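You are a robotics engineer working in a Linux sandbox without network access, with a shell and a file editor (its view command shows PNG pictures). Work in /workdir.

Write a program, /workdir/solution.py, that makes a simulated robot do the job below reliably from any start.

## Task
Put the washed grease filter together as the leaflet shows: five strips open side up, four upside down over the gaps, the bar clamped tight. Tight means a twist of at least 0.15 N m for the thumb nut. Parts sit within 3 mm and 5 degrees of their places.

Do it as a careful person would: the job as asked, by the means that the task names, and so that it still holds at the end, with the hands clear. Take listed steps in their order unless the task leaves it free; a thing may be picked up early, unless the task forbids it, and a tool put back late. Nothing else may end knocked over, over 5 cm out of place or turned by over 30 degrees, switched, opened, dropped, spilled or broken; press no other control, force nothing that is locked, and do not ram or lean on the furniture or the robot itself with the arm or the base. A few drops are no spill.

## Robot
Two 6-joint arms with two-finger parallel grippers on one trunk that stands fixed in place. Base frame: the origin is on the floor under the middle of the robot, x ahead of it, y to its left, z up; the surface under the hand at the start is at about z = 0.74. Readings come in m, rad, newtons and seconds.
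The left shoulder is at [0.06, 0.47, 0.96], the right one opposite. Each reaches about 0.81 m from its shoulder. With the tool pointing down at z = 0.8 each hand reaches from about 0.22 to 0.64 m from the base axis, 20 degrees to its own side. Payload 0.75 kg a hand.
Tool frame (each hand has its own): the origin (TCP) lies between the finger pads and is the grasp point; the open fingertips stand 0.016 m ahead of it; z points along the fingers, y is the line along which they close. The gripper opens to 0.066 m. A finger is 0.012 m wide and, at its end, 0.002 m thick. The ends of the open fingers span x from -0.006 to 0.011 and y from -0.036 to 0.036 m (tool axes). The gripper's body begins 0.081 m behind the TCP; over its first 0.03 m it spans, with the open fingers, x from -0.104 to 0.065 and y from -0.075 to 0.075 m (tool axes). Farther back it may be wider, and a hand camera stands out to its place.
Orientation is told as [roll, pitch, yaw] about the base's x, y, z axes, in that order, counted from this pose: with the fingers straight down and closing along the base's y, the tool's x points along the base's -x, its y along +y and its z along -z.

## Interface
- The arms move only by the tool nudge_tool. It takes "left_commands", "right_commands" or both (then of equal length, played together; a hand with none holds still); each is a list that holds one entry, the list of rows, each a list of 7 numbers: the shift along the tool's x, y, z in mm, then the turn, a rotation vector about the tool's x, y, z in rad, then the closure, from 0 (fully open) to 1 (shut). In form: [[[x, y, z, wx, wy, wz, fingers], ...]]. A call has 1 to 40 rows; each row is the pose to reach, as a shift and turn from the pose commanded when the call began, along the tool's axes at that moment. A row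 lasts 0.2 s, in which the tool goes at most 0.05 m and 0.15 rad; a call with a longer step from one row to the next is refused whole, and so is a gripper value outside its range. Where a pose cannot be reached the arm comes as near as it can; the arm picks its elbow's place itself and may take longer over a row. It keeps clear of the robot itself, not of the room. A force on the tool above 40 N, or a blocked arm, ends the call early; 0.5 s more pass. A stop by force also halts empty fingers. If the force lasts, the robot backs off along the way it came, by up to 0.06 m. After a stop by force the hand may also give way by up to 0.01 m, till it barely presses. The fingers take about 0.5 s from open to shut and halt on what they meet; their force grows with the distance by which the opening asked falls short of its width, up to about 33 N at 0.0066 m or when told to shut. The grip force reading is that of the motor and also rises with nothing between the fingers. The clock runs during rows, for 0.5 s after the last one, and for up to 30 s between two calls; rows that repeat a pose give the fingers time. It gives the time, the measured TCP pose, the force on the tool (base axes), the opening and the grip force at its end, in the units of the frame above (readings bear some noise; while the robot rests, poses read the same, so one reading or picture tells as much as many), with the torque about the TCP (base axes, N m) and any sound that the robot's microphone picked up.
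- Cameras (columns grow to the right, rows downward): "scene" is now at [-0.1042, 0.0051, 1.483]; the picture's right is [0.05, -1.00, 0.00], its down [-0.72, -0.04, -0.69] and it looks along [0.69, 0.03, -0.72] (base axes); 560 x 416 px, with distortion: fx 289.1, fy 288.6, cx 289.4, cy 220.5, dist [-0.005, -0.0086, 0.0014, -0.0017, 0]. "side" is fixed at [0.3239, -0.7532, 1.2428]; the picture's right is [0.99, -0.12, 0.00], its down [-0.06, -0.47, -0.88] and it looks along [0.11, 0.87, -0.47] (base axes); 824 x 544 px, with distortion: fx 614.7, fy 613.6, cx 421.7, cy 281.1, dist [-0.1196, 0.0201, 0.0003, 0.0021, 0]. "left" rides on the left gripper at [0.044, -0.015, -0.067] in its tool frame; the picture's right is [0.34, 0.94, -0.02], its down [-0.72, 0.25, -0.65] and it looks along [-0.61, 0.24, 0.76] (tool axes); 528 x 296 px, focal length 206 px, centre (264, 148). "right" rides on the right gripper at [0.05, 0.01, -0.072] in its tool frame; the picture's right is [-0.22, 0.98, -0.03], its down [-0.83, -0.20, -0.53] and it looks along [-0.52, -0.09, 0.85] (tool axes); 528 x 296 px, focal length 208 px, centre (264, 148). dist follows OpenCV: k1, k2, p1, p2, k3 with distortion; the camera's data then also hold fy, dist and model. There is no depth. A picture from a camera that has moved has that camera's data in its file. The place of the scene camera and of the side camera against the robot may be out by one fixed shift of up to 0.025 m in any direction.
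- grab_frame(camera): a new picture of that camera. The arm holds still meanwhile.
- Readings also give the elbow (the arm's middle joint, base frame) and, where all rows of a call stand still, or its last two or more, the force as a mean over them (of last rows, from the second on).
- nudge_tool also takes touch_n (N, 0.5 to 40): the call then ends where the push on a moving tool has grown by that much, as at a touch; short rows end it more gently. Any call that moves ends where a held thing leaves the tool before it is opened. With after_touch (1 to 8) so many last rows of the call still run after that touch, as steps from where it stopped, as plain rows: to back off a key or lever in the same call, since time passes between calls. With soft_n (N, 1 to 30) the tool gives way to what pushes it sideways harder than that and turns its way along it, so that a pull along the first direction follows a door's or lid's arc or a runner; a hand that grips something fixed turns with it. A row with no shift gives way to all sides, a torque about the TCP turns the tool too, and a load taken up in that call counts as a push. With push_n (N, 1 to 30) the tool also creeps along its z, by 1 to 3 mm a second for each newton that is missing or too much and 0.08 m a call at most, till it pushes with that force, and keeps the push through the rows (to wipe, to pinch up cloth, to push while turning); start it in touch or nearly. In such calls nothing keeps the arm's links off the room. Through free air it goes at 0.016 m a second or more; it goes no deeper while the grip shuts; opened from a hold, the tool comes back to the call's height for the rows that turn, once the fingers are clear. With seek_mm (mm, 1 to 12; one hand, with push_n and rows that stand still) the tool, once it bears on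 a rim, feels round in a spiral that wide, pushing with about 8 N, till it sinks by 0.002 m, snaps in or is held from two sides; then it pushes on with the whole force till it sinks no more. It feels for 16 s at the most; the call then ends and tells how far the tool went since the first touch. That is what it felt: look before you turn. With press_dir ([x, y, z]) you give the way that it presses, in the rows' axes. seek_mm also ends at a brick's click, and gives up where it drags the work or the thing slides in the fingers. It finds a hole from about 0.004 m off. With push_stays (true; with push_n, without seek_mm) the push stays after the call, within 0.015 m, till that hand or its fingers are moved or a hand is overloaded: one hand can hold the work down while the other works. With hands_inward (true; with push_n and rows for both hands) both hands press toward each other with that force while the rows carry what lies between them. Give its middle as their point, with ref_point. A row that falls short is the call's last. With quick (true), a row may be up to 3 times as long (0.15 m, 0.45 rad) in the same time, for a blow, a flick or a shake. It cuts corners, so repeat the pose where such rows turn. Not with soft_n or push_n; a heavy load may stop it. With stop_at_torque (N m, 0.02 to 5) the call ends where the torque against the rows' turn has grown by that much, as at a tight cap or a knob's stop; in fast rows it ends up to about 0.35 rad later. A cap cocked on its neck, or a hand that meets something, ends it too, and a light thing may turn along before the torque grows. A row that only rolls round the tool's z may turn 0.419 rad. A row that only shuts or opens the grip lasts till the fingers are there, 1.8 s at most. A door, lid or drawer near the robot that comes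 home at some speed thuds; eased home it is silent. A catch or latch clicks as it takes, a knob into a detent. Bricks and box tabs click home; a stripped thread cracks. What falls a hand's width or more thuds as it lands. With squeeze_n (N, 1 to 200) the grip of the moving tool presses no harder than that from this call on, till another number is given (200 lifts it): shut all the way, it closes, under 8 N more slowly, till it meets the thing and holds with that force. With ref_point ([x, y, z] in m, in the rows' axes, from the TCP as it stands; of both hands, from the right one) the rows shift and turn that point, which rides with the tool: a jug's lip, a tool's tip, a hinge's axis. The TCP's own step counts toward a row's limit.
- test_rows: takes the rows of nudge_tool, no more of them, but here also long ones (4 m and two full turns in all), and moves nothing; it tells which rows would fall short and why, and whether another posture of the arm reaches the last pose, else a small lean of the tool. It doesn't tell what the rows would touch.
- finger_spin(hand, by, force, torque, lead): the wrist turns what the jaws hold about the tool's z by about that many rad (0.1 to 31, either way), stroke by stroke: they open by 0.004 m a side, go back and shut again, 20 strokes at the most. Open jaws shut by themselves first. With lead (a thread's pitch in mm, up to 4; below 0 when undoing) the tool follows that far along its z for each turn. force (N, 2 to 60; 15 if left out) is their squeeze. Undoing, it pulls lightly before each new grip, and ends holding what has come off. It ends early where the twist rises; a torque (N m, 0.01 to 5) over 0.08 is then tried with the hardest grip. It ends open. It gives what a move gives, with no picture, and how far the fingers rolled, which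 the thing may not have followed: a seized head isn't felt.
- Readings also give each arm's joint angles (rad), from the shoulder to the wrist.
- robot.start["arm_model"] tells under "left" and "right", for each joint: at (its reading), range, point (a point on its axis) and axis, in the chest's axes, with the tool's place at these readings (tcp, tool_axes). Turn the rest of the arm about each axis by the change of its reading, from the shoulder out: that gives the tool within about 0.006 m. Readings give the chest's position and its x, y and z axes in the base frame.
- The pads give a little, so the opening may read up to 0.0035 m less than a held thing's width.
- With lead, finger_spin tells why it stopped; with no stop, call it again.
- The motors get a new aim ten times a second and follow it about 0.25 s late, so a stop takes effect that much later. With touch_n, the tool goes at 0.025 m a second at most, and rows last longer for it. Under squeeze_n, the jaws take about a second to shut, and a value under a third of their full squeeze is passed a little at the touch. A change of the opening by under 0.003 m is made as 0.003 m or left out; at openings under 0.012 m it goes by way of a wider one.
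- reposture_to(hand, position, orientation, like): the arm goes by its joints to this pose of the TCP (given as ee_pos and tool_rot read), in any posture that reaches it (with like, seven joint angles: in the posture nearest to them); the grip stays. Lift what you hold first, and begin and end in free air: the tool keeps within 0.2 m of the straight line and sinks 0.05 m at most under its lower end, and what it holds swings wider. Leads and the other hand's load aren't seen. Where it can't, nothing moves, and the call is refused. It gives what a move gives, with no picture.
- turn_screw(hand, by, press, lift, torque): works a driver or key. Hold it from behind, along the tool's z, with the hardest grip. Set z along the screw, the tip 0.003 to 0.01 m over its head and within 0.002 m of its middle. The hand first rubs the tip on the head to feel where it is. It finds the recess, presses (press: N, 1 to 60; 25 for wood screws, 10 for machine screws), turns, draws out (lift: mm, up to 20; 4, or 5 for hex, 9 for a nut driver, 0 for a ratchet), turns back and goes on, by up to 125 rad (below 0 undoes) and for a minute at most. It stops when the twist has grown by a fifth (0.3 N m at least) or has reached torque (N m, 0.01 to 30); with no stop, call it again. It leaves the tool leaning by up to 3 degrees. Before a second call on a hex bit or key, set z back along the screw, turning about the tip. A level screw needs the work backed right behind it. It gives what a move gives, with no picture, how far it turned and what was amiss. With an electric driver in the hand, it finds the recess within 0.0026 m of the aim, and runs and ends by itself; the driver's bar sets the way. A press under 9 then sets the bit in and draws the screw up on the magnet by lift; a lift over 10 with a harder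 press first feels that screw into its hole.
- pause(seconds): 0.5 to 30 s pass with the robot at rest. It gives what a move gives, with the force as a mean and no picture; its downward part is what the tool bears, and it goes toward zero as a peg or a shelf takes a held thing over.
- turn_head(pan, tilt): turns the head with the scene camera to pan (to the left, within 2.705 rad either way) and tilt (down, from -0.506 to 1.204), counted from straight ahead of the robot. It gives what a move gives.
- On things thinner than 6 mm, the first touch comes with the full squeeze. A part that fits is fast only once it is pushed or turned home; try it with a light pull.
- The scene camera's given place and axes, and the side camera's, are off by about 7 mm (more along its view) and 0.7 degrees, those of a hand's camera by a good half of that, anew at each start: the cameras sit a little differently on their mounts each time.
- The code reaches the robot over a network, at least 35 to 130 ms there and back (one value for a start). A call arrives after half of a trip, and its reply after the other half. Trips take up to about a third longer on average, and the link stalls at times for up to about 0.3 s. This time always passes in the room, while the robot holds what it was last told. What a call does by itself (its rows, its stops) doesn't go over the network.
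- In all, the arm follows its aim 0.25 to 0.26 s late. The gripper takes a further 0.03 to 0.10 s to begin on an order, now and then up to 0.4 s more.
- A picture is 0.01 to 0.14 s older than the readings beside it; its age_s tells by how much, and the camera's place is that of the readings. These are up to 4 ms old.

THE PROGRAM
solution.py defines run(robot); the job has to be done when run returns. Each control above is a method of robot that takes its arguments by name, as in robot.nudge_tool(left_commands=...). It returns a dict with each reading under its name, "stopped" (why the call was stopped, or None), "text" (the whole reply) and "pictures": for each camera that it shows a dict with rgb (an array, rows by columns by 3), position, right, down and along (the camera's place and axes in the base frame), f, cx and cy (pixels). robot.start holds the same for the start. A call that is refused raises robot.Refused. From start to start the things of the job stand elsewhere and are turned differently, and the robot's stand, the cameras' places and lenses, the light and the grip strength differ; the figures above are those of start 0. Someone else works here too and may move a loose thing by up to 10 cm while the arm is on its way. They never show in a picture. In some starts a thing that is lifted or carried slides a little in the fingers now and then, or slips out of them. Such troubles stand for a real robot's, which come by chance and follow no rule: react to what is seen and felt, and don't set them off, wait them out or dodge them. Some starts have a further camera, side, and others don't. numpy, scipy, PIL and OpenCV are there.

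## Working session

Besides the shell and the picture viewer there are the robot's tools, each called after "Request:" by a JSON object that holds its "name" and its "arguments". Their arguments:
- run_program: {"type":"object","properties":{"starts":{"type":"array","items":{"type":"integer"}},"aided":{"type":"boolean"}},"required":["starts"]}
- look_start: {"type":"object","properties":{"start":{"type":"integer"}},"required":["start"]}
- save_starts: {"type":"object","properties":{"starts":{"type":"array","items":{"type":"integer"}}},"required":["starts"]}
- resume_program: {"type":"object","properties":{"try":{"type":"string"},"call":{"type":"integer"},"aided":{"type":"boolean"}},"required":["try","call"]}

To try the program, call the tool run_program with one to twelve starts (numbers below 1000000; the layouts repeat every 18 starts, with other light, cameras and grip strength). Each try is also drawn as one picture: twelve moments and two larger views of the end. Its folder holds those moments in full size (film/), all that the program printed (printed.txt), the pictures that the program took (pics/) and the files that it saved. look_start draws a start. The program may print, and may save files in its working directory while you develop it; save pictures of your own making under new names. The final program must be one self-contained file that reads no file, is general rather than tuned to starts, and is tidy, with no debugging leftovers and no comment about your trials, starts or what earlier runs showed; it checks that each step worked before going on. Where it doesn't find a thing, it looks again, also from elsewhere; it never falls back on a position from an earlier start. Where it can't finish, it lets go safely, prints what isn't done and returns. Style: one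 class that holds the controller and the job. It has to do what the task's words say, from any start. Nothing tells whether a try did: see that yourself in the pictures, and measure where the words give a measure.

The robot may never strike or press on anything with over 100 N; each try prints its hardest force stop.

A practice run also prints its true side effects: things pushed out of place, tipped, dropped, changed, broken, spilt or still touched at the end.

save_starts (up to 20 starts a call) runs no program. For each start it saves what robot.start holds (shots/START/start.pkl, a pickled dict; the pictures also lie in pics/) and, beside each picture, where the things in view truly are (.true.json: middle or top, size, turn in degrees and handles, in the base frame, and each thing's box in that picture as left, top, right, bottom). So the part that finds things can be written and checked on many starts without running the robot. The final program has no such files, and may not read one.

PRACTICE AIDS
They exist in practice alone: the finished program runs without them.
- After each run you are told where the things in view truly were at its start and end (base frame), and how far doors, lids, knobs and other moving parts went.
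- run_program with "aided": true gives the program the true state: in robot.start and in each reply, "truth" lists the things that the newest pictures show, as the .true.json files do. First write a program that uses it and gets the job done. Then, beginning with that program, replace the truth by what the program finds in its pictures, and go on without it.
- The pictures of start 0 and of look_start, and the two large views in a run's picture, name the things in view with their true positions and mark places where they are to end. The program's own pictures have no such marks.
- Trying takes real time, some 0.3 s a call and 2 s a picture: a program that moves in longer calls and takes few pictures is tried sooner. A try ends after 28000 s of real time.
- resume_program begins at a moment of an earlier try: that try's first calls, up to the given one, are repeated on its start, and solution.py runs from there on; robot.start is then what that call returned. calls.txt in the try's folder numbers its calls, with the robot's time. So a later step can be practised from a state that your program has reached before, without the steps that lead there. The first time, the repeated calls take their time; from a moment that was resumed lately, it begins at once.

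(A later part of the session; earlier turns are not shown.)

```bash
cd /workdir; cat src/d_motion.py src/h_nuts.py
```

```text
    # ------------------------------------------------------------ moving

    def send(self, hand, aims, may_stop=False, **options):
        """Commands these poses, one a row, and tells whether the arm went through them all."""
        arm = self.arms[hand]
        for first in range(0, len(aims), 20):
            rows = [[*(to_vector(inverse(arm.command) @ aim) * np.repeat([1000, 1], 3)).tolist(),
                     arm.closure] for aim in aims[first:first + 20]]
            self.reading = self.robot.nudge_tool(**{f"{hand}_commands": [rows]}, **options)
            arm.command = aims[first + len(rows) - 1]
            trouble = self.reading["stopped"] or next(
                (why for name, why in self.reading.items() if "out of reach" in name), None)
            if 'sound' in self.reading['text'] or 'heard' in self.reading['text']: DEBUG('   SOUND', [l for l in self.reading['text'].split('\n') if 'sound' in l or 'heard' in l])  #D
            if trouble:
                arm.command = self.read_pose(hand)
                if may_stop:
                    return False
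                raise Setback(f"the {hand} arm stopped short: {trouble}")
        return True

    def withdraw(self, hand):
        """Goes straight up, and learns the commanded pose anew after a call that ended early."""
        arm = self.arms[hand]
        pose = shift(z=np.clip(1.0 - arm.command[2, 3], 0, 0.05)) @ arm.command
        self.send(hand, line(arm.command, pose), may_stop=True)
        self.reposture(hand, self.within_reach(hand, self.read_pose(hand), REACH))

    def within_reach(self, hand, pose, reach):
        way = self.arms[hand].chain.points[1] - wrist_of(pose)
        return shift(*unit(way) * max(norm(way) - reach, 0)) @ pose

    def reposture(self, hand, pose):
        """Goes by the joints, after which the commanded pose is known for certain."""
        orientation = Rotation.from_matrix((pose @ DOWN)[:3, :3]).as_euler("xyz")
        self.reading = self.robot.reposture_to(hand=hand, position=pose[:3, 3].tolist(),
                                               orientation=orientation.tolist(),
                                               like=list(self.reading[f"{hand}_joint angles"]))
        self.arms[hand].command, self.arms[hand].bias = pose, np.zeros(6)

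    def set_gap(self, hand, gap, may_stop=False):
        arm = self.arms[hand]
        arm.closure = float(max(1 - gap / OPEN, 0))
        self.send(hand, [arm.command] * 2, may_stop)

    def aims(self, hand, way, leads):
        """The poses to command for these true joint angles, each reached from a given side."""
        arm = self.arms[hand]
        aims = [arm.command]
        for angles, arm.lead in zip(way, leads):
            sag, trail = give(arm.chain, angles)
            start = aims[-1]
            angles = angles - arm.offsets - arm.bias - sag + arm.lead * trail
            aim = forward(arm.chain, np.clip(angles, *(arm.chain.limits + (0.01, -0.01)).T))
            move = to_vector(inverse(start) @ aim)
            count = int(max(norm(move[:3]) / 0.035, norm(move[3:]) / 0.14)) + 1
            aims += [between(start, aim, (k + 1) / count) for k in range(count)]
        return aims[1:]

    def follow(self, hand, poses, **options):
        """Leads the tool through true poses, making up for the joints' sag and friction."""
        arm = self.arms[hand]
        way, leads = [self.angles(hand) + arm.offsets], [arm.lead]
        for pose in poses:
            angles = backward(arm.chain, self.within_reach(hand, pose, FULL_REACH), way[-1])
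            leads.append(np.clip(leads[-1] + (angles - way[-1]) / 0.003, -1, 1))
            way.append(angles)
        return self.send(hand, self.aims(hand, way[1:], leads[1:]), **options)

    def settle(self, hand, pose, within, points=(TIP,), tries=5):
        """Brings points of the tool to their places, within so much along the fingers' gap, across
        it and up. Every joint comes in from the side that a way down goes on from, so that
        friction acts alike each time."""
        arm, pose = self.arms[hand], self.within_reach(hand, pose, FULL_REACH)
        angles = backward(arm.chain, pose, self.angles(hand))
        lead = np.where(backward(arm.chain, shift(z=-0.01) @ pose, angles) - angles > -0.001, 1, -1)
        back = angles - lead * (0.003, 0.006, 0.005, 0.005, 0.005, 0.005)
        for attempt in range(tries):
            self.send(hand, self.aims(hand, [back, back, angles], [-lead, -lead, lead]))
            miss = apply(self.tool(hand), points) - apply(pose, points)
            if norm(miss @ level_at(pose, 0)[:3, :3] / within).max() < 1 + attempt / tries:
                break
            excess = self.angles(hand) + arm.offsets - angles
            arm.bias = np.clip(arm.bias + excess / min(attempt + 1.4, 3), -0.02, 0.02)
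        DEBUG('   settle', attempt + 1, (miss * 1000).ravel().round(1))  #D

    def posture(self, hand, pose, reach=REACH):
        arm = self.arms[hand]
        angles = posture(arm.chain, pose, reach, JOINT_MARGINS)
        if angles is None or not in_range(arm.chain, angles - arm.offsets, JOINT_MARGINS):
            return None
        as_read = forward(arm.chain, angles - arm.offsets)
        return angles if body_clearance(placed([pose, as_read], hand_points(OPEN))).min() > 0 else None

    def load_points(self, hand):
        """Points on a hand and on what it holds, in the tool's axes."""
        arm, points = self.arms[hand], hand_points(self.gap(hand))
        if arm.part is None:
            return points
        return np.r_[points, apply(arm.hold, corners(arm.part.shape.bounds))]

    def travel(self, hand, goal):
        """Goes up, across and down to a pose, and keeps what the hand holds level on the way."""
        arm, start, points = self.arms[hand], self.tool(hand), self.load_points(hand)
        angles = posture(arm.chain, goal, FULL_REACH + 0.004, -0.01)
        if angles is None:
            raise Setback(f"the {hand} arm can't reach where it should go")
        change = angles - self.angles(hand)
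        whole = goal @ inverse(start)
        swing = np.arctan2(whole[1, 0] - whole[0, 1], whole[0, 0] + whole[1, 1])
        swing += 2 * np.pi * np.rint((HANDS[hand] * (change[5] - change[0]) - swing) / (2 * np.pi))
        lean = to_vector(turn(z=-swing) @ whole)[3:]
        floor = max(apply(part.pose, corners(part.shape.bounds))[:, 2].max()
                    for part in self.things(arm.part)) + (0.012 if self.seats else 0.05)
        count = int(max(norm((goal - start)[:3, 3]) / 0.028, np.hypot(swing, norm(lean)) / 0.12)) + 2
        way = []
        for share in np.linspace(0, 1, count):
            pose = turn(z=share * swing) @ turn(*share * lean) @ start
            pose[:3, 3] = start[:3, 3] + share * (goal - start)[:3, 3]
            pose[2, 3] += max(floor - apply(pose, points)[:, 2].min(), 0)
            pose[2, 3] += max(-self.leaflet_clearance(apply(pose, points)), 0)
            pose[0, 3] += max(0.01 - body_clearance(apply(pose, points)), 0)
            way.append(pose)
        if norm((goal - start)[:2, 3]) < 0.015 and abs(swing) < 0.2:
            way = [start]
        self.follow(hand, line(start, way[0]) + way + line(way[-1], goal))

    def vantage(self, hand, target, offset, yaw):
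        """A tool pose from which the camera sees target, from about that offset."""
        arm = self.arms[hand]
        upright = turn(z=yaw) @ DOWN
        sight = (upright @ arm.mount)[:3, :3] @ unit(np.array([0, -0.35, 0.94]))
        eye = np.array(target) + offset
        for _ in range(14):
            axis = np.cross(sight, unit(target - eye))
            pose = turn(*unit(axis) * np.arcsin(norm(axis))) @ upright
            pose[:3, 3] = eye - (pose @ arm.mount)[:3, 3]
            way = (wrist_of(pose) - arm.chain.points[1]) * (1, 1, 0)
            if norm(way) > 0.15 and way[0] > 0.09 and self.posture(hand, pose) is not None:
                return pose
            eye += 0.02 * unit(np.array([0.35, 0.3 * HANDS[hand], eye[2]]) - eye)
        return None

    def tour(self, hand, stations):
        """Takes a picture from each (target, offset, yaw) that the arm can get to."""
        poses = [pose for pose in (self.vantage(hand, *station) for station in stations)
                 if pose is not None]
        views = []
        while poses:
            here = inverse(self.tool(hand))
            poses.sort(key=lambda pose: -norm(to_vector(here @ pose) * (4, 4, 4, 1, 1, 1)))
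            self.travel(hand, poses.pop())
            views.append(self.look(hand))
        return views

    def park(self, hand):
        pose = parking_pose(hand)
        if norm((self.tool(hand) - pose)[:3, 3]) > 0.05:
            self.travel(hand, pose)

    def watch(self, hand, target, *clear_of):
        """Puts a hand where its camera sees target, well away from where the other is and will be."""
        side, other = HANDS[hand], OTHER[hand]
        away = max([0.29] + [0.28 + side * (pose[1, 3] - target[1]) for pose in clear_of])
        pose = self.vantage(hand, target, (-0.06, side * away, 0.26), -side * 1.3)
        if pose is None:
            self.park(hand)
        elif norm((self.tool(hand) - pose)[:3, 3]) > 0.03:
            if side * (pose - self.tool(other))[1, 3] < 0.18:
                self.park(other)
            self.travel(hand, pose)

    # ------------------------------------------------------------ the nuts

    def twist_after(self, hand, angle):
        """Turns the fingertips on clockwise. Gives the torque against that, with the wrist's friction."""
        self.send(hand, [self.arms[hand].command @ shift(*TIP) @ turn(z=angle) @ shift(*-TIP)] * 2)
        return self.reading[f"{hand}_wrist_torque"][2]

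    def wind_back(self, hand, seat):
        """The pose of a nut on its stud, turned so that the wrist has a whole stroke ahead."""
        arm, sunk = self.arms[hand], min(seat.turned / (2 * np.pi) * NUT.lead, FRAME.thread - FRAME.tight)
        pose = shift(z=-self.size * sunk) @ self.seat_pose(seat)
        angles = backward(arm.chain, pose @ seat.part.kind.grasps[0].pose, self.angles(hand))
        return pose @ turn(z=2.75 - HANDS[hand] * (angles - arm.offsets)[5])

    def stroke(self, hand, seat, idle):
        """Grips a nut and turns it till it resists or the wrist is spent. Gives the twist reached.
        It bears down on the nut, which keeps the frame from turning along."""
        nut, grasp, twist = seat.part, seat.part.kind.grasps[0], 0.0
        nut.pose = self.wind_back(hand, seat)
        self.grip_on_frame(hand, nut, grasp)
        self.arms[hand].part = None
        for angle in np.arange(1, 21) * NUT.step:
            self.follow(hand, [shift(z=-NUT.press) @ nut.pose @ turn(z=-angle) @ grasp.pose])
            seat.turned += NUT.step
            idle.append(self.reading[f"{hand}_wrist_torque"][2])
            DEBUG(' %.0f/%.0f' % (100 * (idle[-1] - np.median(idle)), self.reading[hand + '_contact_force'][2]), end='')  #D
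            if idle[-1] - np.median(idle) > TWIST.felt:
                twist = self.pull_tight(hand, np.median(idle))
                if twist > TWIST.felt:
                    break
        DEBUG(' z %.1f' % ((self.tool(hand) - nut.pose @ grasp.pose)[2, 3] * 1000))  #D
        self.let_go(hand)
        return twist

    def pull_tight(self, hand, friction):
        """Turns on in small steps, and gives the greatest mean twist of three readings in a row."""
        twists, best = [self.twist_after(hand, 0.025) - friction for _ in range(2)], 0.0
        for _ in range(10):
            twists.append(self.twist_after(hand, 0.025) - friction)
            best = max(best, np.mean(twists[-3:]))
            if not TWIST.felt < best < TWIST.aim:
                break
        DEBUG('   twists', np.int32(np.array(twists) * 100), end='')  #D
        return best

    def screw_on(self, seat):
        """Runs a nut down its stud stroke by stroke, and tightens it."""
        nut, place = seat.part, self.seat_pose(seat)
        hand = self.nearest_hand(place)
        DEBUG('SCREW', hand, 'call', len(self.robot.log)); SAVE(self)  #D
        self.watch(OTHER[hand], self.frame.pose[:3, 3], place)
        self.travel(hand, shift(z=0.04) @ self.wind_back(hand, seat) @ nut.kind.grasps[0].pose)
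        idle, twists = [self.twist_after(hand, NUT.step) for _ in range(12)], []
        DEBUG('   friction %.2f' % np.median(idle))  #D
        for _ in range(16):
            twists.append(self.stroke(hand, seat, idle))
            if twists[-1] >= TWIST.aim or sum(twist > TWIST.felt for twist in twists) == 3:
                break
        views = self.look_over(hand, place[:3, 3])
        self.track_frame(views, 0.006)
        proof, nut.pose = best_fit(views, nut.shape, [(nut.pose, spread(0.0005, 0.003, 0.01, 0.001))],
                                   self.things(nut), 0)
        height = nut.pose[2, 3] - self.level - self.size * FRAME.tight
        DEBUG('   NUT turns %.1f proof %.2f height %.1f' % (seat.turned / 6.283, proof, height * 1000), np.round(twists, 2), TRUE(self, seat))  #D
        if proof < 0.45 or height > 0.003:
            seat.turned = 0.0
            raise Setback("a nut hasn't run down its stud")
        seat.twist = max(twists, default=0.0)
        if seat.twist < TWIST.enough:
            raise Setback("a nut hasn't come tight")

    # ------------------------------------------------------------ the job

    def assemble(self):
        for _ in range(45):
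            slack = [seat for seat in self.seats
                     if seat.name == "nut" and seat.part and seat.twist < TWIST.enough]
            if slack:
                self.screw_on(slack[0])
            elif self.stages():
                self.make(self.plan_next())
            else:
                return
        raise Setback("the parts don't stay in their places")

    def free_hands(self):
        """Lays down what is still held where there is room for it, and opens both hands."""
        for hand, arm in self.arms.items():
            if arm.part is self.frame or (arm.part and self.gap(hand) < 0.5 * arm.grasp.width):
                arm.part = None
            if not arm.part:
                self.set_gap(hand, self.gap(hand) + 0.007, may_stop=True)
            self.withdraw(hand)
        for hand, arm in self.arms.items():
            if arm.part:
                self.park(OTHER[hand])
                self.lay_down(hand, arm.refuge)
            self.set_gap(hand, OPEN)

    def attempt(self, *steps):
        try:
            for step in steps:
                step()
        except (Setback, self.robot.Refused) as setback:
            print(f"Setback: {setback}")
            DEBUG('   at call', len(self.robot.log) - 1); self.seats and SAVE(self)  #D
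            return False
        return True

    def run(self):
        for _ in range(MAX_SETBACKS):
            preparing = () if self.seats else (self.get_ready,)
            if self.attempt(self.free_hands, *preparing, self.take_stock, self.assemble):
                break
        for _ in range(3):
            if self.attempt(self.free_hands, *(functools.partial(self.park, hand) for hand in HANDS)):
                break
        undone = [f"a {seat.name} isn't {'tight' if seat.part else 'in its place'}" for seat in self.seats
                  if not seat.part or (seat.name == "nut" and seat.twist < TWIST.enough)]
        if undone or not self.seats:
            print("Not done:", "; ".join(undone) or "nothing is put together")
        else:
            print("The filter is put together and both nuts are tight.")
```

```bash
cd /workdir; cat src/e_find.py; cat dev/harness.py dev/mk.sh dev/e2.py dev/e3.py dev/ctx.sh dev/sum.sh
```

```text
    # ------------------------------------------------------------ finding things

    def things(self, *but):
        return [thing for thing in (self.frame, *self.parts) if all(thing is not b for b in but)]

    def lying(self):
        return self.things(self.frame, *(arm.part for arm in self.arms.values()))

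    def loose(self, name=None):
        return [part for part in self.things(self.frame, *(seat.part for seat in self.seats))
                if name in (None, part.kind.name)]

    def neighbours(self, part, *but):
        """The things that stay behind when this one is moved."""
        return self.loose() if part is self.frame else self.things(part, *but)

    def height_over_ground(self, points):
        return np.minimum(distances(points, self.board.pose, self.board.shape.solids),
                          points[..., 2] - self.level + BOARD.z)

    def seat_pose(self, seat):
        return self.frame.pose @ seat.pose

    def lies_in(self, part, seat):
        """Whether a part is down in a seat of its kind, if maybe off its middle."""
        offset = inverse(self.seat_pose(seat)) @ part.pose
        height = apply(offset, corners(part.shape.bounds)[::2])[:, 2].max()
        return part.kind.name == seat.name and norm(offset[:2, 3]) < 0.006 and height < 0.006

    def leaflet_clearance(self, points):
        """The least height of points over the leaflet, which leans back from behind the board."""
        if self.board is None:
            return 1.0
        along, across, height = np.moveaxis(apply(inverse(self.board.pose), points), -1, 0)
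        behind = across * np.sign(self.board.pose[0, 1]) - self.board.shape.bounds[1, 1]
        return np.min(height + 0.03 - 1.2 * behind, axis=-1, initial=1.0,
                      where=(behind > 0) & (np.abs(along) < 0.27))

    def find_frame(self):
        """Finds the frame roughly, with the head's camera or else with a hand's."""
        sizes, level = (0.86, 0.92, 0.98, 1.04), 0.75
        for pan, tilt, hand in ((0.1, 0.9, None), (-0.1, 1.0, None), (0, 0.9, "left"), (0, 0.9, "right")):
            self.reading = self.robot.turn_head(pan=pan, tilt=tilt)
            if hand:
                self.reposture(hand, self.vantage(hand, np.array([0.47, 0.05, level]), (-0.12, 0, 0.42), 0))
                view = self.look(hand)
                self.reposture(hand, parking_pose(hand))
            else:
                view = view_of(self.robot.grab_frame(camera="scene")["pictures"]["scene"])
            fit, size = self.spot_frame(view, level, sizes)
            if fit.score > 0.64:
                return shift(*fit.pose[:3, 3]) @ turn(z=heading(fit.pose) % np.pi), size
        raise Setback("the filter's frame is nowhere to be seen")

    def get_ready(self):
        """Calibrates both arms on the frame and learns the size of the parts."""
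        for hand, side in HANDS.items():
            self.reposture(hand, shift(0.36, 0.25 * side, 1.03) @ DOWN)
            self.calibrate_fingers(hand)
            self.reposture(hand, parking_pose(hand))
        pose, self.size = self.find_frame()
        self.frame, views = Record(pose=pose, shape=frame_shape(self.size)), []
        for hand, side in HANDS.items():
            views += self.tour(hand, [(pose[:3, 3] + (0, side * aside, 0.02), (x, side * y, z), side * yaw)
                                      for aside, x, y, z, yaw in CALIBRATION_VIEWS])
            self.park(hand)
        self.calibrate(views)
        self.level = self.frame.pose[2, 3]
        self.kinds, self.seats = kinds_of(self.size), seats_of(self.size)
        self.frame.kind = self.kinds["frame"]

    def fit_frame(self, views, doubt):
        """Follows the frame to where the views show it, and gives the proof."""
        frame, others = self.frame, self.lying()
        fit = search(views, frame.shape, frame.pose, spread(doubt, 0.0005, 0.002, 5 * doubt), others)
        was = frame.pose  #D
        self.move_frame_to(level_at(fit.pose, self.level))
        self.note = fit.count, (to_vector(inverse(was) @ fit.pose) * 1000).round(1)[[0, 1, 5]]  #D
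        return support(views, frame.shape, fit.pose, others)

    def track_frame(self, views, doubt=0.0025):
        proof = self.fit_frame(views, doubt)
        DEBUG('   frame %.2f' % proof, *self.note)  #D
        if proof < 0.45:
            raise Setback("the frame isn't where it was")

    def refind_frame(self, views):
        plan = plan_view(views, WORK_AREA, self.level + self.size * FRAME.top, 0.003)
        fits = []
        for pose in [self.frame.pose] + rectangles(plan, *self.frame.shape.bounds[1, :2], 6):
            self.move_frame_to(level_at(pose, self.level))
            near = best_views(views, self.frame.shape, self.frame.pose, 4)
            fits.append((self.fit_frame(near, 0.004), self.frame.pose))
        proof, pose = max(fits, key=lambda fit: fit[0])
        self.move_frame_to(pose)
        DEBUG('   refind', np.round([f[0] for f in fits], 2))  #D
        if proof < 0.33:
            raise Setback("the frame is lost from sight")

    def around(self, part):
        return [thing for thing in self.things(part) if norm(middle(thing) - middle(part)) < 0.25]

    def near_an_edge(self, part):
        points = outline(part)
        return (np.abs(ground_gap(points[:, None], self.board)).min() < 0.012
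                or any(ground_gap(points, thing) < 0.003 for thing in self.things(part)))

    def locate(self, views, part, slant=1.0, draws=1500):
        """Fits a loose part, as lying flat if that fits about as well. A strip that fits only
        fairly is also tried as rolled over an edge."""
        others, (length, _, top) = self.around(part), part.shape.bounds[1]
        root = (spread(0.004, 0.005, 0.25, 0.001) if part.kind.name == "nut" else
                np.diag([0.012, 0.005, 0.005, 0.08 * slant, 0.005 * slant / length, 0.03]))
        part.pose = search(views, part.shape, part.pose, root, others, draws).pose
        part.proof = support(views, part.shape, part.pose, others)
        if "strip" in part.kind.name and 0.5 < part.proof < 0.75 and self.near_an_edge(part):
            guesses = [(part.pose @ shift(z=top / 2) @ turn(x=roll) @ shift(z=-top / 2), root)
                       for roll in (-0.35, 0.35)]
            proof, pose = best_fit(views, part.shape, guesses, others, 0)
            if proof > part.proof + 0.04:
                part.pose, part.proof = pose, proof
        feet = outline(part)[:, 2]
        for height in (self.level, self.level - BOARD.z):
            if part.proof > 0.45 and np.abs(feet + 0.001 - height).max() < 0.007:
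                pose = search(views, part.shape, level_at(part.pose, height),
                              spread(0.002, 0.0001, 0.001, 0.01), others, 300).pose
                proof = support(views, part.shape, pose, others)
                if proof > part.proof - 0.1:
                    part.pose, part.proof = pose, max(proof, part.proof)

    def relocate(self, views, part):
        """Fits a known part, as unmoved if that fits about as well."""
        guess = part.pose, spread(0.002, 0.0005, 0.003, 0.01)
        proof, pose = best_fit(views, part.shape, [guess], self.around(part), 0)
        self.locate(views, part)
        if proof > part.proof - 0.04:
            part.pose, part.proof = pose, proof

    def move_frame_to(self, pose):
        for seat in self.seats:
            if seat.part:
                seat.part.pose = pose @ inverse(self.frame.pose) @ seat.part.pose
        self.frame.pose = pose

    def find_board(self, views):
        """Finds the board's long sides and then its ends. Its hue shows through the empty frame."""
        plan, fits = plan_view(views, WORK_AREA, self.level), []
        hue = plan.colour[..., 1:] / (plan.colour[..., :1] + 16)
        column, row = np.int32((self.frame.pose[:2, 3] - plan.corner) / plan.cell)
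        unlike = norm(hue - np.median(hue[row - 20:row + 20, column - 20:column + 20], (0, 1)))
        unlike = unlike.clip(max=np.median(unlike))
        for angle in heading(self.frame.pose) + np.arange(-0.4, 0.4, 0.004):
            warp, _ = turned(plan, angle)
            sides = best_pair(warp(line_evidence(plan, angle)), warp(unlike), 2 * BOARD.y / plan.cell)
            fits.append((*sides, angle))
        _, near, far, angle = max(fits)
        warp, place = turned(plan, angle)
        _, first, last = best_pair(warp(line_evidence(plan, angle + np.pi / 2))[near:far].T,
                                   warp(unlike)[near:far].T, 2 * BOARD.x / plan.cell)
        pose = shift(*place((first + last) / 2, (near + far) / 2), self.level) @ turn(z=angle)
        shape = board_shape((last - first) * plan.cell / 2, (far - near) * plan.cell / 2)
        self.board = Record(pose=pose, shape=shape)

    def candidates(self, views, names, lift):
        """Fits of these kinds of part wherever the views suggest one that far over the board."""
        found, proposals = [], {}
        for name in names:
            kind = self.kinds[name]
            x, y, top = kind.shape.bounds[1].round(4)
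            if (x, y) not in proposals:
                plan = plan_view(views, WORK_AREA, self.level + lift + (0.1 if name == "bar" else 0.85) * top)
                proposals[x, y] = (dark_spots(plan, x, 25) if name == "nut"
                                   else rectangles(plan, x, y, 15 if name == "bar" else 70))
            for pose in proposals[x, y]:
                outside = ground_gap(pose[None, :3, 3], self.board)
                height = self.level + lift - BOARD.z * np.clip(0.5 + outside / (2 * x), 0, 1)
                part = Record(kind=kind, shape=kind.shape, pose=shift(z=height) @ pose, relays=0)
                near = best_views(views, kind.shape, part.pose, 4)
                if outside < 0.15 and near:
                    self.locate(near, part, *((2.5, 1500) if lift else (1, 500)))
                    part.proof *= self.plausibility(views, part) * (0.95 if lift else 1)
                    found.append(part)
        return found

    def plausibility(self, views, part):
        """Less than one for a strip seen the wrong way up, or a part where one was sought in vain."""
        return right_way_up(views, part) * 0.88 ** sum(
            name == part.kind.name and norm(place - middle(part)) < 0.008 for name, place in self.phantoms)

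    def rests(self, part):
        """Whether a part would lie on something with both its halves, and not be sunk in the ground."""
        points = footprint(part.shape, 0.005) * (0.6 if part.kind.name == "nut" else 1)
        halves, points = np.outer((-1, 1), points[:, 0]) > -0.015, apply(part.pose, points)
        ground = self.height_over_ground(points)
        gaps = np.min([ground] + [distances(points, thing.pose, self.bulk(thing))
                                  for thing in self.things(part)], axis=0)
        return ground.min() > -0.005 and all(gaps[half].min() < 0.0065 for half in halves)

    def overlaps(self, part):
        """Whether a part would take up room that the ground or something else already has.
        An open and a closed strip can hook into each other."""
        core = apply(part.pose, lattice(part.shape.solids[0] if part.kind.name == "bar" else
                                        part.shape.bounds + [[0.003], [-0.003]], 0.006))
        return (self.height_over_ground(core) < -0.002).mean() > 0.1 or any(
            (distances(core, thing.pose, self.bulk(thing)) < 0).mean()
            > (0.3 if {thing.kind.name, part.kind.name} == {"lower strip", "upper strip"} else 0.1)
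            for thing in self.things(part))

    def bulk(self, thing):
        return thing.shape.blocks if thing.kind.name in ("frame", "bar") else thing.shape.bounds[None]

    def missing(self, name):
        return (sum(seat.name == name for seat in self.seats)
                - sum(part.kind.name == name for part in self.parts))

    def take_stock(self):
        """Looks the whole work place over and lists the loose parts anew."""
        views = []
        for hand, side in HANDS.items():
            self.park(OTHER[hand])
            views += self.tour(hand, [(np.array([x, side * y, self.level]), (ahead, 0, 0.3), side * yaw)
                                      for x, y, ahead, yaw in SURVEY_VIEWS])
        self.refind_frame(views)
        if self.board is None:
            self.find_board(views)
        self.review(best_views(views, self.frame.shape, self.frame.pose, 5))
        before = self.loose()
        self.find_parts(views, before)
        doubtful = [part for part in self.loose()
                    if part.proof < 0.66 or np.ptp([*outline(part)[:, 2], self.level]) > 0.003]
        DEBUG('stock', *['%s %.2f %s' % (p.kind.name[0], p.proof, ERR(self, p)) for p in self.loose()], sep='\n   ')  #D
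        for part in sorted(doubtful, key=lambda part: part.pose[1, 3]):
            hand = self.nearest_hand(part.pose)
            self.park(OTHER[hand])
            views += self.tour(hand, [(middle(part), aside * part.pose[:3, 1] + (0, 0, 0.18), 0.0)
                                      for aside in (-0.08, 0.08)])
        if doubtful:
            self.find_parts(views, before, self.loose())
            DEBUG('restock', *['%s %.2f %s' % (p.kind.name[0], p.proof, ERR(self, p)) for p in self.loose()], sep='\n   ')  #D

    def find_parts(self, views, before, hints=()):
        """Looks for the missing parts where they were, on the board and, if some aren't clear,
        on other things."""
        known = [seat.part for seat in self.seats if seat.part]
        self.parts, found = list(known), []
        for part in (*before, *hints):
            again = Record(**vars(part))
            self.relocate(best_views(views, part.shape, part.pose, 4), again)
            again.proof *= self.plausibility(views, again) * (1.08 if len(found) < len(before) else 1)
            found.append(again)
        names = [name for name in self.kinds if self.missing(name) > 0]
        for lift in (0, 0.014, 0.028):
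            self.parts = list(known)
            found += self.candidates(views, names, lift)
            waiting = [part for part in found if part.proof > 0.5]
            while waiting := [part for part in waiting
                              if self.missing(part.kind.name) > 0 and not self.overlaps(part)]:
                waiting.sort(key=lambda part: part.proof * (1 if self.rests(part) else 0.72))
                self.parts.append(waiting.pop())
            names = [name for name in names if self.missing(name) > 0
                     or any(part.proof < 0.66 for part in self.loose(name))]


# ======== dev harness
import pickle as _pk, time as _tm, traceback as _tb
np.set_printoptions(precision=2, suppress=True, linewidth=200)
DEBUG = print
class _Logged:
    def __init__(s, robot):
        s.r = robot; s.start = robot.start; s.Refused = robot.Refused; s.last = robot.start; s.tag = ''
        s.log = [dict(robot.start, tag='start')]; s.truth = robot.start.get('truth'); s.job = None
    def __getattr__(s, name):
        if name == 'tf': raise AttributeError(name)
        def call(**kw):
            o = getattr(s.r, name)(**kw)
            if 't' in o: s.last = o
            if name == 'grab_frame' and o.get('truth') is not None: s.truth = o['truth']
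            d = {k: v for k, v in s.last.items() if k not in ('pictures', 'arm_model')}; d.update(o); d.update(tag=s.tag, call=name, kw=kw)
            s.log.append(d); return o
        return call
def run(robot):
    r = _Logged(robot); t0 = _tm.time(); c0 = _tm.process_time()
    try:
        main(r)
    except BaseException:
        print(_tb.format_exc())
    _pk.dump(r.log, open('log.pkl', 'wb'))
    if r.job is not None: _pk.dump((r.job.arms, r.job.size, r.job.frame, r.job.level), open('cal.pkl', 'wb'))
    print('calls', len(r.log), 'pics', sum(d.get('call') == 'grab_frame' for d in r.log), 'real %.0f cpu %.0f robot %.0f' % (_tm.time() - t0, _tm.process_time() - c0, r.last['t']))
_NAMES = {'lower strip': 'baffle strip', 'upper strip': 'baffle strip', 'bar': 'clamp bar', 'nut': 'thumb nut', 'frame': 'filter frame'}
def ERR(J, p):
    """estimate minus truth, both relative to the frame, mm in base axes"""
    tr = J.robot.truth
    if not tr: return ''
    f = [t for t in tr if t['name'] == 'filter frame']
    if f: J.robot.tf = f[0]
    f = J.robot.tf if hasattr(J.robot, 'tf') else J.robot.start['truth'][0]
    c = apply(p.pose, (0, 0, p.kind.shape.bounds[1, 2] / 2))
    T = [t for t in tr + J.robot.start['truth'] if t['name'] == _NAMES.get(p.kind.name, 'baffle strip' if 'strip' in p.kind.name else 'thumb nut')]
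    t = min(T, key=lambda t: norm(c - t['centre']))
    e = c - J.frame.pose[:3, 3] - (t['centre'] - np.r_[f['centre'][:2], f['foot_top_z'][0]])
    return 'err %s tilt %.0f/%d' % ((e * 1000).round(1), np.degrees(np.arccos(min(1, p.pose[2, 2]))), t['tilt'])
def TRUE(J, seat):
    """true offset of the nearest part from its seat, in frame axes (mm), z = centre over the frame's foot"""
    tr = J.robot.truth
    if not tr or not hasattr(J.robot, 'tf'): return ''
    f = J.robot.tf; F = shift(*f['centre'][:2], f['foot_top_z'][0]) @ turn(z=heading(J.frame.pose))
    T = [t for t in tr if t['name'] == _NAMES[seat.name] and (seat.name != 'upper strip' or t['tilt'] > 90)]
    if not T: return ''
    t = min(T, key=lambda t: norm(apply(inverse(F), t['centre']) - seat.pose[:3, 3]))
    return 'TRUE %s' % ((apply(inverse(F), t['centre']) - seat.pose[:3, 3] * (1, 1, 0)) * 1000).round(1)
def SAVE(J):
    def slim(p): return Record(**{k: v for k, v in vars(p).items() if k not in ('kind', 'shape', 'picks', 'name')}, name=p.kind.name)
    idx = lambda p: None if p is None else [q is p for q in J.things()].index(True)
    st = dict(arms={h: Record(**dict(vars(a), part=idx(a.part))) for h, a in J.arms.items()}, size=J.size, level=J.level, board=J.board,
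              things=[slim(p) for p in J.things()], seats=[(idx(s.part), (s.turned, s.twist)) for s in J.seats])
    _pk.dump(st, open('state%d.pkl' % (len(J.robot.log) - 1 + getattr(J, 'base', 0)), 'wb'))
def LOAD(r):
    import base64, zlib
    st = _pk.loads(zlib.decompress(base64.b64decode(STATE))); J = r.job = FilterAssembly.__new__(FilterAssembly); J.base = BASE; J.phantoms = []; J.mishaps = []
    J.robot, J.reading, J.arms, J.size, J.level, J.board = r, r.start, st['arms'], st['size'], st['level'], st['board']
    J.kinds, J.seats = kinds_of(J.size), seats_of(J.size); T = st['things']
    for p in T: p.kind = J.kinds[p.name]; p.shape = p.kind.shape
    J.frame, J.parts = T[0], T[1:]
    for s, (i, d) in zip(J.seats, st['seats']): s.part, (s.turned, s.twist) = None if i is None else T[i], d or (0, 0)
    for a in J.arms.values(): a.part = None if a.part is None else T[a.part]
    return J
def FINAL(J):
    J.robot.turn_head(pan=0.0, tilt=0.9); tr = J.robot.grab_frame(camera='scene').get('truth')
    if not tr or not J.seats: return
    J.robot.tf = [t for t in tr if t['name'] == 'filter frame'][0]
    print('FINAL', ' '.join(TRUE(J, s)[5:].replace('  ', ' ') for s in J.seats[5:]), 'twists', np.round([s.twist for s in J.seats[-2:]], 2))
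def DUMP(J, hand, views):
    a = J.arms[hand]
    _pk.dump(dict(hand=hand, poses=[v.pose for v in views], at=[v.at for v in views], hold=a.hold, grasp=a.grasp, tool=J.tool(hand), name=a.part.kind.name, frame=J.frame.pose),
             open('hold%d.pkl' % (len(J.robot.log) - 1), 'wb'))
#!/bin/bash
# mk.sh experiment.py [run call]
cat /workdir/src/*.py /workdir/dev/harness.py "$1" > /workdir/solution.py
if [ -n "$2" ]; then python3 -c "
import base64,zlib
print('STATE =',base64.b64encode(zlib.compress(open('/workdir/runs/$2/state$3.pkl','rb').read()))); print('BASE = $3')" >> /workdir/solution.py; fi
python3 -m py_compile /workdir/solution.py && rm -rf /workdir/__pycache__
python3 -m pyflakes /workdir/solution.py 2>/dev/null | grep -v STATE | head
MAX_SETBACKS=8
def main(r):
    J=r.job=FilterAssembly(r); J.run(); FINAL(J); print('\n'*1+' '*2500)
MAX_SETBACKS=3
def main(r):
    J=LOAD(r); J.assemble()
#!/bin/bash
# ctx.sh run_start call : the move that led to the setback at call
awk -v c="at call $2\$" '/^MOVE|^SCREW/{buf=""} {buf=buf"\n"$0} $0~c{print buf; exit}' /workdir/runs/$1/printed.txt | grep -v -E "^ *$|   [lunb] 0" | cut -c1-120
#!/bin/bash
for d in /workdir/runs/$1_start*; do echo "== $(basename $d) moves $(grep -c MOVE $d/printed.txt) holds $(grep -c '   hold' $d/printed.txt)"; grep -E "Setback|at call|Not done|Traceback|Error|UNSEAT|SOUND|NUT|FINAL|The filter" $d/printed.txt | sed -e 's/; the commanded pose.*//' | cut -c1-170 | sed -z 's/\n   at call/ @/g'; done
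```

```bash
cd /workdir; cat src/f_plan.py; ls runs | tail -30; ls runs/023_start16 | head -50; grep -n "" runs/023_start16/printed.txt | sed -n '/seat -2[0-9] call 4\|seat 2[0-9] call 4\|call 41\|call 40/,+40p' | head -70
```

```text
    # ------------------------------------------------------------ planning

    def reaches(self, kind, poses):
        """Which grasps of a part are within the arms' length, by hand, pose and grasp."""
        wrists = placed(poses, kind.wrists)
        return np.array([norm(wrists - arm.chain.points[1]) < REACH for arm in self.arms.values()])

    def crowding(self, kind, pose, things, grasps=slice(None)):
        """For each grasp a cost for how near these things are to the hand; infinite if too near."""
        points = apply(pose, kind.hands[grasps])
        room = self.height_over_ground(points) + 0.001
        for thing in things:
            if ground_gap(pose[None, :3, 3], thing) < 0.2:
                room = np.minimum(room, distances(points, thing.pose, thing.shape.blocks))
        tips, rest = room[..., :12].min(-1), room.min(-1)
        cost = 900 * (0.002 - tips).clip(min=0) + 1100 * (0.001 - rest).clip(min=0)
        clear = (self.leaflet_clearance(points) > 0) & (body_clearance(points) > 0)
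        return np.where((tips > -0.001) & (rest > -0.0025) & clear, cost, np.inf)

    def pick_costs(self, part, *ignored):
        """The cost of taking a part from where it lies, by hand and grasp."""
        kind = part.kind
        costs = kind.costs + self.crowding(kind, part.pose, self.neighbours(part, *ignored))
        for wrist in self.mishaps:
            costs += COST.mishap * np.exp(-(norm(apply(part.pose, kind.wrists) - wrist) / 0.02) ** 2)
        wrists = [wrist_of(part.pose @ grasp.approach) for grasp in kind.grasps]
        return np.array([np.where(norm(wrists - arm.chain.points[1]) < REACH, costs, np.inf)
                         for arm in self.arms.values()])

    def place_costs(self, kind, goals, seat=None):
        """Nought where a grasp will do at a goal, else infinite, by hand, goal, turn and grasp."""
        fine = self.reaches(kind, np.asarray(goals)[..., None, :, :] @ np.array(kind.turns))
        if seat and seat.name == "nut":
            fine &= np.array([grasp.lean == 0 for grasp in kind.grasps])
        if seat and seat.name == "lower strip" and abs(seat.pose[0, 3]) > 1.5 * PITCH * self.size:
            inward = np.array([grasp.pose[1, 3] for grasp in kind.grasps]) * np.sign(seat.pose[0, 3])
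            fine &= np.array([inward, -inward]) > 0.01
        return np.where(fine, np.float32(0), np.float32(np.inf))

    def plan_move(self, part, goal, seat=None):
        """The easiest way for one hand to bring a part to goal, or None."""
        costs = part.picks[:, None] + self.place_costs(part.kind, goal, seat)
        best, limit = None, np.inf
        for index in np.argsort(costs, axis=None, kind="stable"):
            side, turning, k = np.unravel_index(index, costs.shape)
            cost, hand, grasp = costs.flat[index], list(HANDS)[side], part.kind.grasps[k]
            if cost >= limit:
                break
            end = goal @ part.kind.turns[turning]
            ends = [self.posture(hand, pose) for pose in (part.pose @ grasp.approach, end @ grasp.pose)]
            if ends[0] is not None and ends[1] is not None:
                cost += 0.08 * abs(ends[0][5] - ends[1][5]) + 0.02 * abs(ends[1][5])
                if not seat:
                    cost += self.crowding(part.kind, end, self.neighbours(part), k)
                if cost < limit:
                    best = Record(part=part, hand=hand, grasp=grasp, goal=end, seat=seat, cost=cost)
                    limit = cost
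        return best

    def plan_first(self, part, goals, costs, seats=()):
        """A move to the cheapest of these goals that turns out to be possible, and from which the
        part can go on to one of the seats."""
        for index in np.argsort(costs)[:min(40, np.isfinite(costs).sum())]:
            move = self.plan_move(part, goals[index])
            if move and seats:
                there = Record(kind=part.kind, pose=move.goal)
                there.picks = self.pick_costs(there, part)
                if not any(self.plan_move(there, self.seat_pose(seat), seat) for seat in seats):
                    continue
            if move:
                move.cost = costs[index]
                return move
        return None

    def free_spots(self, kind, things):
        """Poses on the board in which a part would lie clear of these things, and a cost for each."""
        places = apply(self.board.pose, lattice(
            self.board.shape.bounds * (1, 1, 0) + [[0.03, 0.03, 0], [-0.03, -0.03, 0]], 0.02)[::2])
        turns = [turn(z=a) for a in np.arange(1 if kind.name == "nut" else 8) * np.pi / 8]
        spots = np.array([rigid(self.frame.pose[:3, :3], (*place[:2], self.level)) @ turning
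                          for place in places for turning in turns])
        points = placed(spots, footprint(kind.shape))
        overhang = distances(points, self.board.pose, self.board.shape.solids).max(-1)
        room = np.min([ground_gap(points, thing) for thing in things] + [np.ones(len(spots))], axis=0)
        fine = (room > 0.012) & (overhang < 0.2 * kind.shape.bounds[1, 0]) & (spots[:, 0, 3] > DECK.front + 0.1)
        return spots[fine], (30 * (0.035 - room).clip(min=0) + 30 * overhang)[fine]

    def plan_relay(self, part, seats):
        """A move that lays a part down where it is easy to take on to one of the seats."""
        kind = part.kind
        spots, costs = self.free_spots(kind, self.things(part))
        onward = np.min([self.place_costs(kind, self.seat_pose(seat), seat) for seat in seats], (0, 2))
        costs += np.where(self.reaches(kind, spots), (onward + kind.costs)[:, None], np.inf).min((0, 2))
        costs += 0.6 * (self.place_costs(kind, spots).min(2) + part.picks[:, None]).min((0, 2))
        costs += COST.relay * (1 + part.relays) + norm((spots - part.pose)[:, :3, 3])
        return self.plan_first(part, spots, costs, seats)

    def plan_clearing(self, part, avoid=()):
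        """A move that lays a part down nearby, away from some more places."""
        spots, costs = self.free_spots(part.kind, self.things(part) + list(avoid))
        costs += (self.place_costs(part.kind, spots).min(2) + part.picks[:, None]).min((0, 2))
        costs += np.where(self.reaches(part.kind, spots), part.kind.costs, np.inf).min((0, 2))
        return self.plan_first(part, spots, costs + 4 * norm((spots - part.pose)[:, :3, 3]))

    def work_left(self, frames):
        """For each of these poses of the frame, about what filling its open seats would cost."""
        total, moved = np.zeros(len(frames)), [Record(pose=pose, shape=self.frame.shape) for pose in frames]
        for stage, seats in enumerate(self.stages()):
            kind, parts = self.kinds[seats[0].name], self.loose(seats[0].name)
            if not parts:
                continue
            spots, _ = self.free_spots(kind, self.loose())
            shared = np.where(self.reaches(kind, spots), kind.costs, np.inf).min(2).max(0) < COST.easy
            points = placed(spots[shared], footprint(kind.shape, 0.05))
            relay = [COST.relay if (ground_gap(points, other) > 0.02).any() else np.inf for other in moved]
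            picks = [np.where([[ground_gap(outline(part), other) > 0.018] for other in moved],
                              self.pick_costs(part, self.frame)[:, None], part.picks[:, None])
                     for part in parts]
            pairs = np.zeros((len(frames), len(seats), len(parts)))
            for row, seat in enumerate(seats):
                place = self.place_costs(kind, frames @ seat.pose, seat).min(2)
                for column, pick in enumerate(picks):
                    pairs[:, row, column] = np.minimum((place + pick).min((0, 2)),
                                                       (place + kind.costs).min((0, 2)) + relay)
            if stage == 0:
                total += pairs.min((1, 2)).clip(max=40)
            for k, costs in enumerate(pairs.clip(max=COST.out_of_reach)):
                total[k] += (0.4 if stage else 1) * costs[linear_sum_assignment(costs)].sum()
        return total

    def plan_slide(self, needed):
        """A move that slides the frame to where the work is easier, or clears its way there."""
        frame, loose = self.frame, self.loose()
        steps = np.array(list(itertools.product(np.arange(-14, 15) * 0.02, np.arange(-4, 5) * 0.02)))
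        steps = steps[np.abs(steps[:, 1]) <= 0.02 + 0.5 * np.abs(steps[:, 0])]
        frames = np.array([frame.pose @ shift(*step) for step in steps])
        work = self.work_left(frames)
        staying = np.inf if needed else work[norm(steps).argmin()]
        overhang = distances(placed(frames, corners(frame.shape.bounds)[::2]), self.board.pose,
                             self.board.shape.solids).max(-1)
        costs = work + COST.slide + norm(steps * (6, 15))
        costs += (self.place_costs(frame.kind, frames).min(2) + frame.picks[:, None]).min((0, 2))
        costs[(overhang > max(0.01, overhang[norm(steps).argmin()])) | (norm(steps) < 0.03)] = np.inf
        sweeps = [[Record(pose=between(frame.pose, pose, share), shape=frame.shape)
                   for share in (0.3, 0.65, 1)] for pose in frames]
        prints = [outline(part) for part in loose]
        blockers = [[part for part, points in zip(loose, prints) if any(
            ground_gap(points, swept) < min(0.01, ground_gap(points, frame) - 0.003) for swept in sweep)]
            for sweep in sweeps]
        costs += [(COST.relay + 1) * len(parts) for parts in blockers]
        for k in np.argsort(costs)[:min(10, (costs < staying).sum())]:
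            move = (self.plan_clearing(blockers[k][0], sweeps[k]) if blockers[k]
                    else self.plan_move(frame, frames[k]))
            if move:
                return move
        return None

    def stages(self):
        """The open seats, kind by kind in the leaflet's order."""
        open_seats = [seat for seat in self.seats if seat.part is None]
        return [list(seats) for _, seats in itertools.groupby(open_seats, lambda seat: seat.name)]

    def plan_tidying(self, seats):
        """A move for the topmost part that lies in the frame or on something, if there is one."""
        strays = [part for part in self.loose() if ground_gap(outline(part), self.frame) < -0.005
                  or outline(part)[:, 2].max() > self.level + 0.012]
        for part in sorted(strays, key=lambda part: -middle(part)[2]):
            part.picks = self.pick_costs(part)
            seat = next((seat for seat in seats if self.lies_in(part, seat)), None)
            move = seat and self.plan_move(part, self.seat_pose(seat), seat)
            if move := move or self.plan_clearing(part):
                return move
        return None

    def plan_next(self):
        """The next move: a part into its seat if that is easy, else what makes it easier."""
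        seats = self.stages()[0]
        if move := self.plan_tidying(seats):
            return move
        parts = self.loose(seats[0].name)
        if not parts:
            raise Setback(f"no loose {seats[0].name} is to be seen")
        for part in parts:
            part.picks = self.pick_costs(part)
        moves = [self.plan_move(part, self.seat_pose(seat), seat)
                 for part in parts for seat in seats]
        if easy := [move for move in moves if move and move.cost < COST.easy]:
            centre = middle(self.frame)
            return min(easy, key=lambda move: move.cost + 6 * norm(middle(move.part) - centre))
        for thing in [self.frame] + self.loose():
            thing.picks = self.pick_costs(thing)
        moves = list(filter(None, moves + [self.plan_relay(part, seats) for part in parts]))
        slide = self.plan_slide(needed=not moves)
        if slide or moves:
            return slide or min(moves, key=lambda move: move.cost)
        for thing in self.loose():
            gaps = [ground_gap(outline(part), thing) for part in parts if part is not thing]
            if min(gaps, default=1) < 0.02 and (move := self.plan_clearing(thing)):
                return move
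        self.phantoms += [(part.kind.name, middle(part)) for part in parts]
        raise Setback(f"neither hand can bring the next {seats[0].name} to its place")
019_start4
019_start5
019_start7
019_start8
020_start3
021_start8
022_start0
022_start11
022_start12
022_start14
022_start15
022_start16
022_start17
022_start2
022_start5
022_start6
022_start7
022_start9
023_start16
023_start19
023_start21
023_start22
023_start24
023_start26
023_start28
023_start31
023_start32
023_start34
023_start36
023_start7
calls.txt
film
film.png
hold139.pkl
hold169.pkl
hold195.pkl
hold240.pkl
hold269.pkl
hold301.pkl
hold339.pkl
hold368.pkl
hold422.pkl
pics
printed.txt
solution.py
state125.pkl
state153.pkl
state180.pkl
state207.pkl
state226.pkl
state251.pkl
state283.pkl
state305.pkl
state323.pkl
state353.pkl
state386.pkl
state406.pkl
state437.pkl
state441.pkl
state523.pkl
state528.pkl
state609.pkl
state615.pkl
162:MOVE upper strip right cost 1.1 lean 0.32 [14.  0.  4.] seat 23 call 407
163:   found err [-2.8  1.2 -0.8] tilt 0/180 0.87 0.74 moved 2.8
164:   settle 3 [ 0.3 -0.5 -0.8]
165:   down [-0.   0.4  1.4]
166:   gap 28.7 of 29.5 32.4
167:   frame 0.67 411 [ 0.2 -0.5  0.8]
168:   own 245 [-0.1  0.1 -0.3]
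169:   hold 0.90 [ -1.   -0.1   0.4 -14.1 -10.7  -1. ] err [ 0.1 -0.5 -0.9] tilt 2/179
170:   settle 2 [ 0.6  0.5  0.   0.7  0.5 -0.2]
171:   in [-1.1  0.6  1.8] [-6.9, -10.7, 0.3]
172:   in [-1.5  1.9  2.5] [-7.1, -11.1, 1.9]
173:   settle 1 [2.8 0.5 2.6]
174:   frame 0.65 689 [  7.6  -3.9 -23. ]
175:   UNSEATED 0.91 [ 0.4  2.  -0.1  1.2 -1.4  5. ] TRUE [ 6.4 -2.8 19. ]
176:   seated 0.89 [-0.4  1.  -0.2  3.1  0.2 14.8] TRUE [ 7.4 -4.  19. ]
177:   UNSEATED 0.76 [  2.8  -5.4   9.1 -91.7   3.8   2. ] TRUE [-38.8  -4.   19. ]
178:MOVE upper strip right cost 1.8 lean -0.32 [14. -0.  4.] [ 0.51 -0.2 ] call 438
179:   found err [ 0.3 -2.8 11.7] tilt 17/0 0.78 0.39 moved 15.9
180:Setback: the upper strip isn't where it was
181:   at call 441
182:   refind [0.56 0.56 0.33 0.38 0.35 0.31 0.34]
183:   seated 0.88 [-0.2  0.2  0.1 -0.   0.9 13.1] TRUE [-1.2 -0.8 19. ]
184:stock
185:   n 0.87 err [ 5.1  2.3 -0.8] tilt 0/0
186:   u 0.84 err [-0.4  1.4 -0.9] tilt 0/180
187:   b 0.74 err [-0.4  2.2 -0.4] tilt 0/0
188:   u 0.68 err [-4.4 -0.6 -0.5] tilt 0/180
189:   u 0.67 err [-9.   5.2 26.3] tilt 17/0
190:   n 0.59 err [-4.6  2.4 -0.5] tilt 0/0
191:restock
192:   n 0.88 err [ 5.4  1.7 -1.4] tilt 0/0
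193:   u 0.84 err [-0.4  1.4 -0.9] tilt 0/180
194:   n 0.82 err [-4.4  2.  -1.2] tilt 0/0
195:   u 0.81 err [-4.5 -0.8 -1.1] tilt 0/180
196:   b 0.74 err [-0.4  2.2 -0.4] tilt 0/0
197:   u 0.68 err [-10.8   5.2  25.7] tilt 17/0
198:MOVE upper strip left cost 0.8 lean 0.16 [-14.  -0.   4.] [0.47 0.17] call 524
199:   found err [-1.2  4.7  8.8] tilt 9/0 0.85 0.50 moved 19.4
200:Setback: the upper strip isn't where it was
201:   at call 528
202:   refind [0.56 0.56 0.34 0.42 0.36 0.31 0.34]
```

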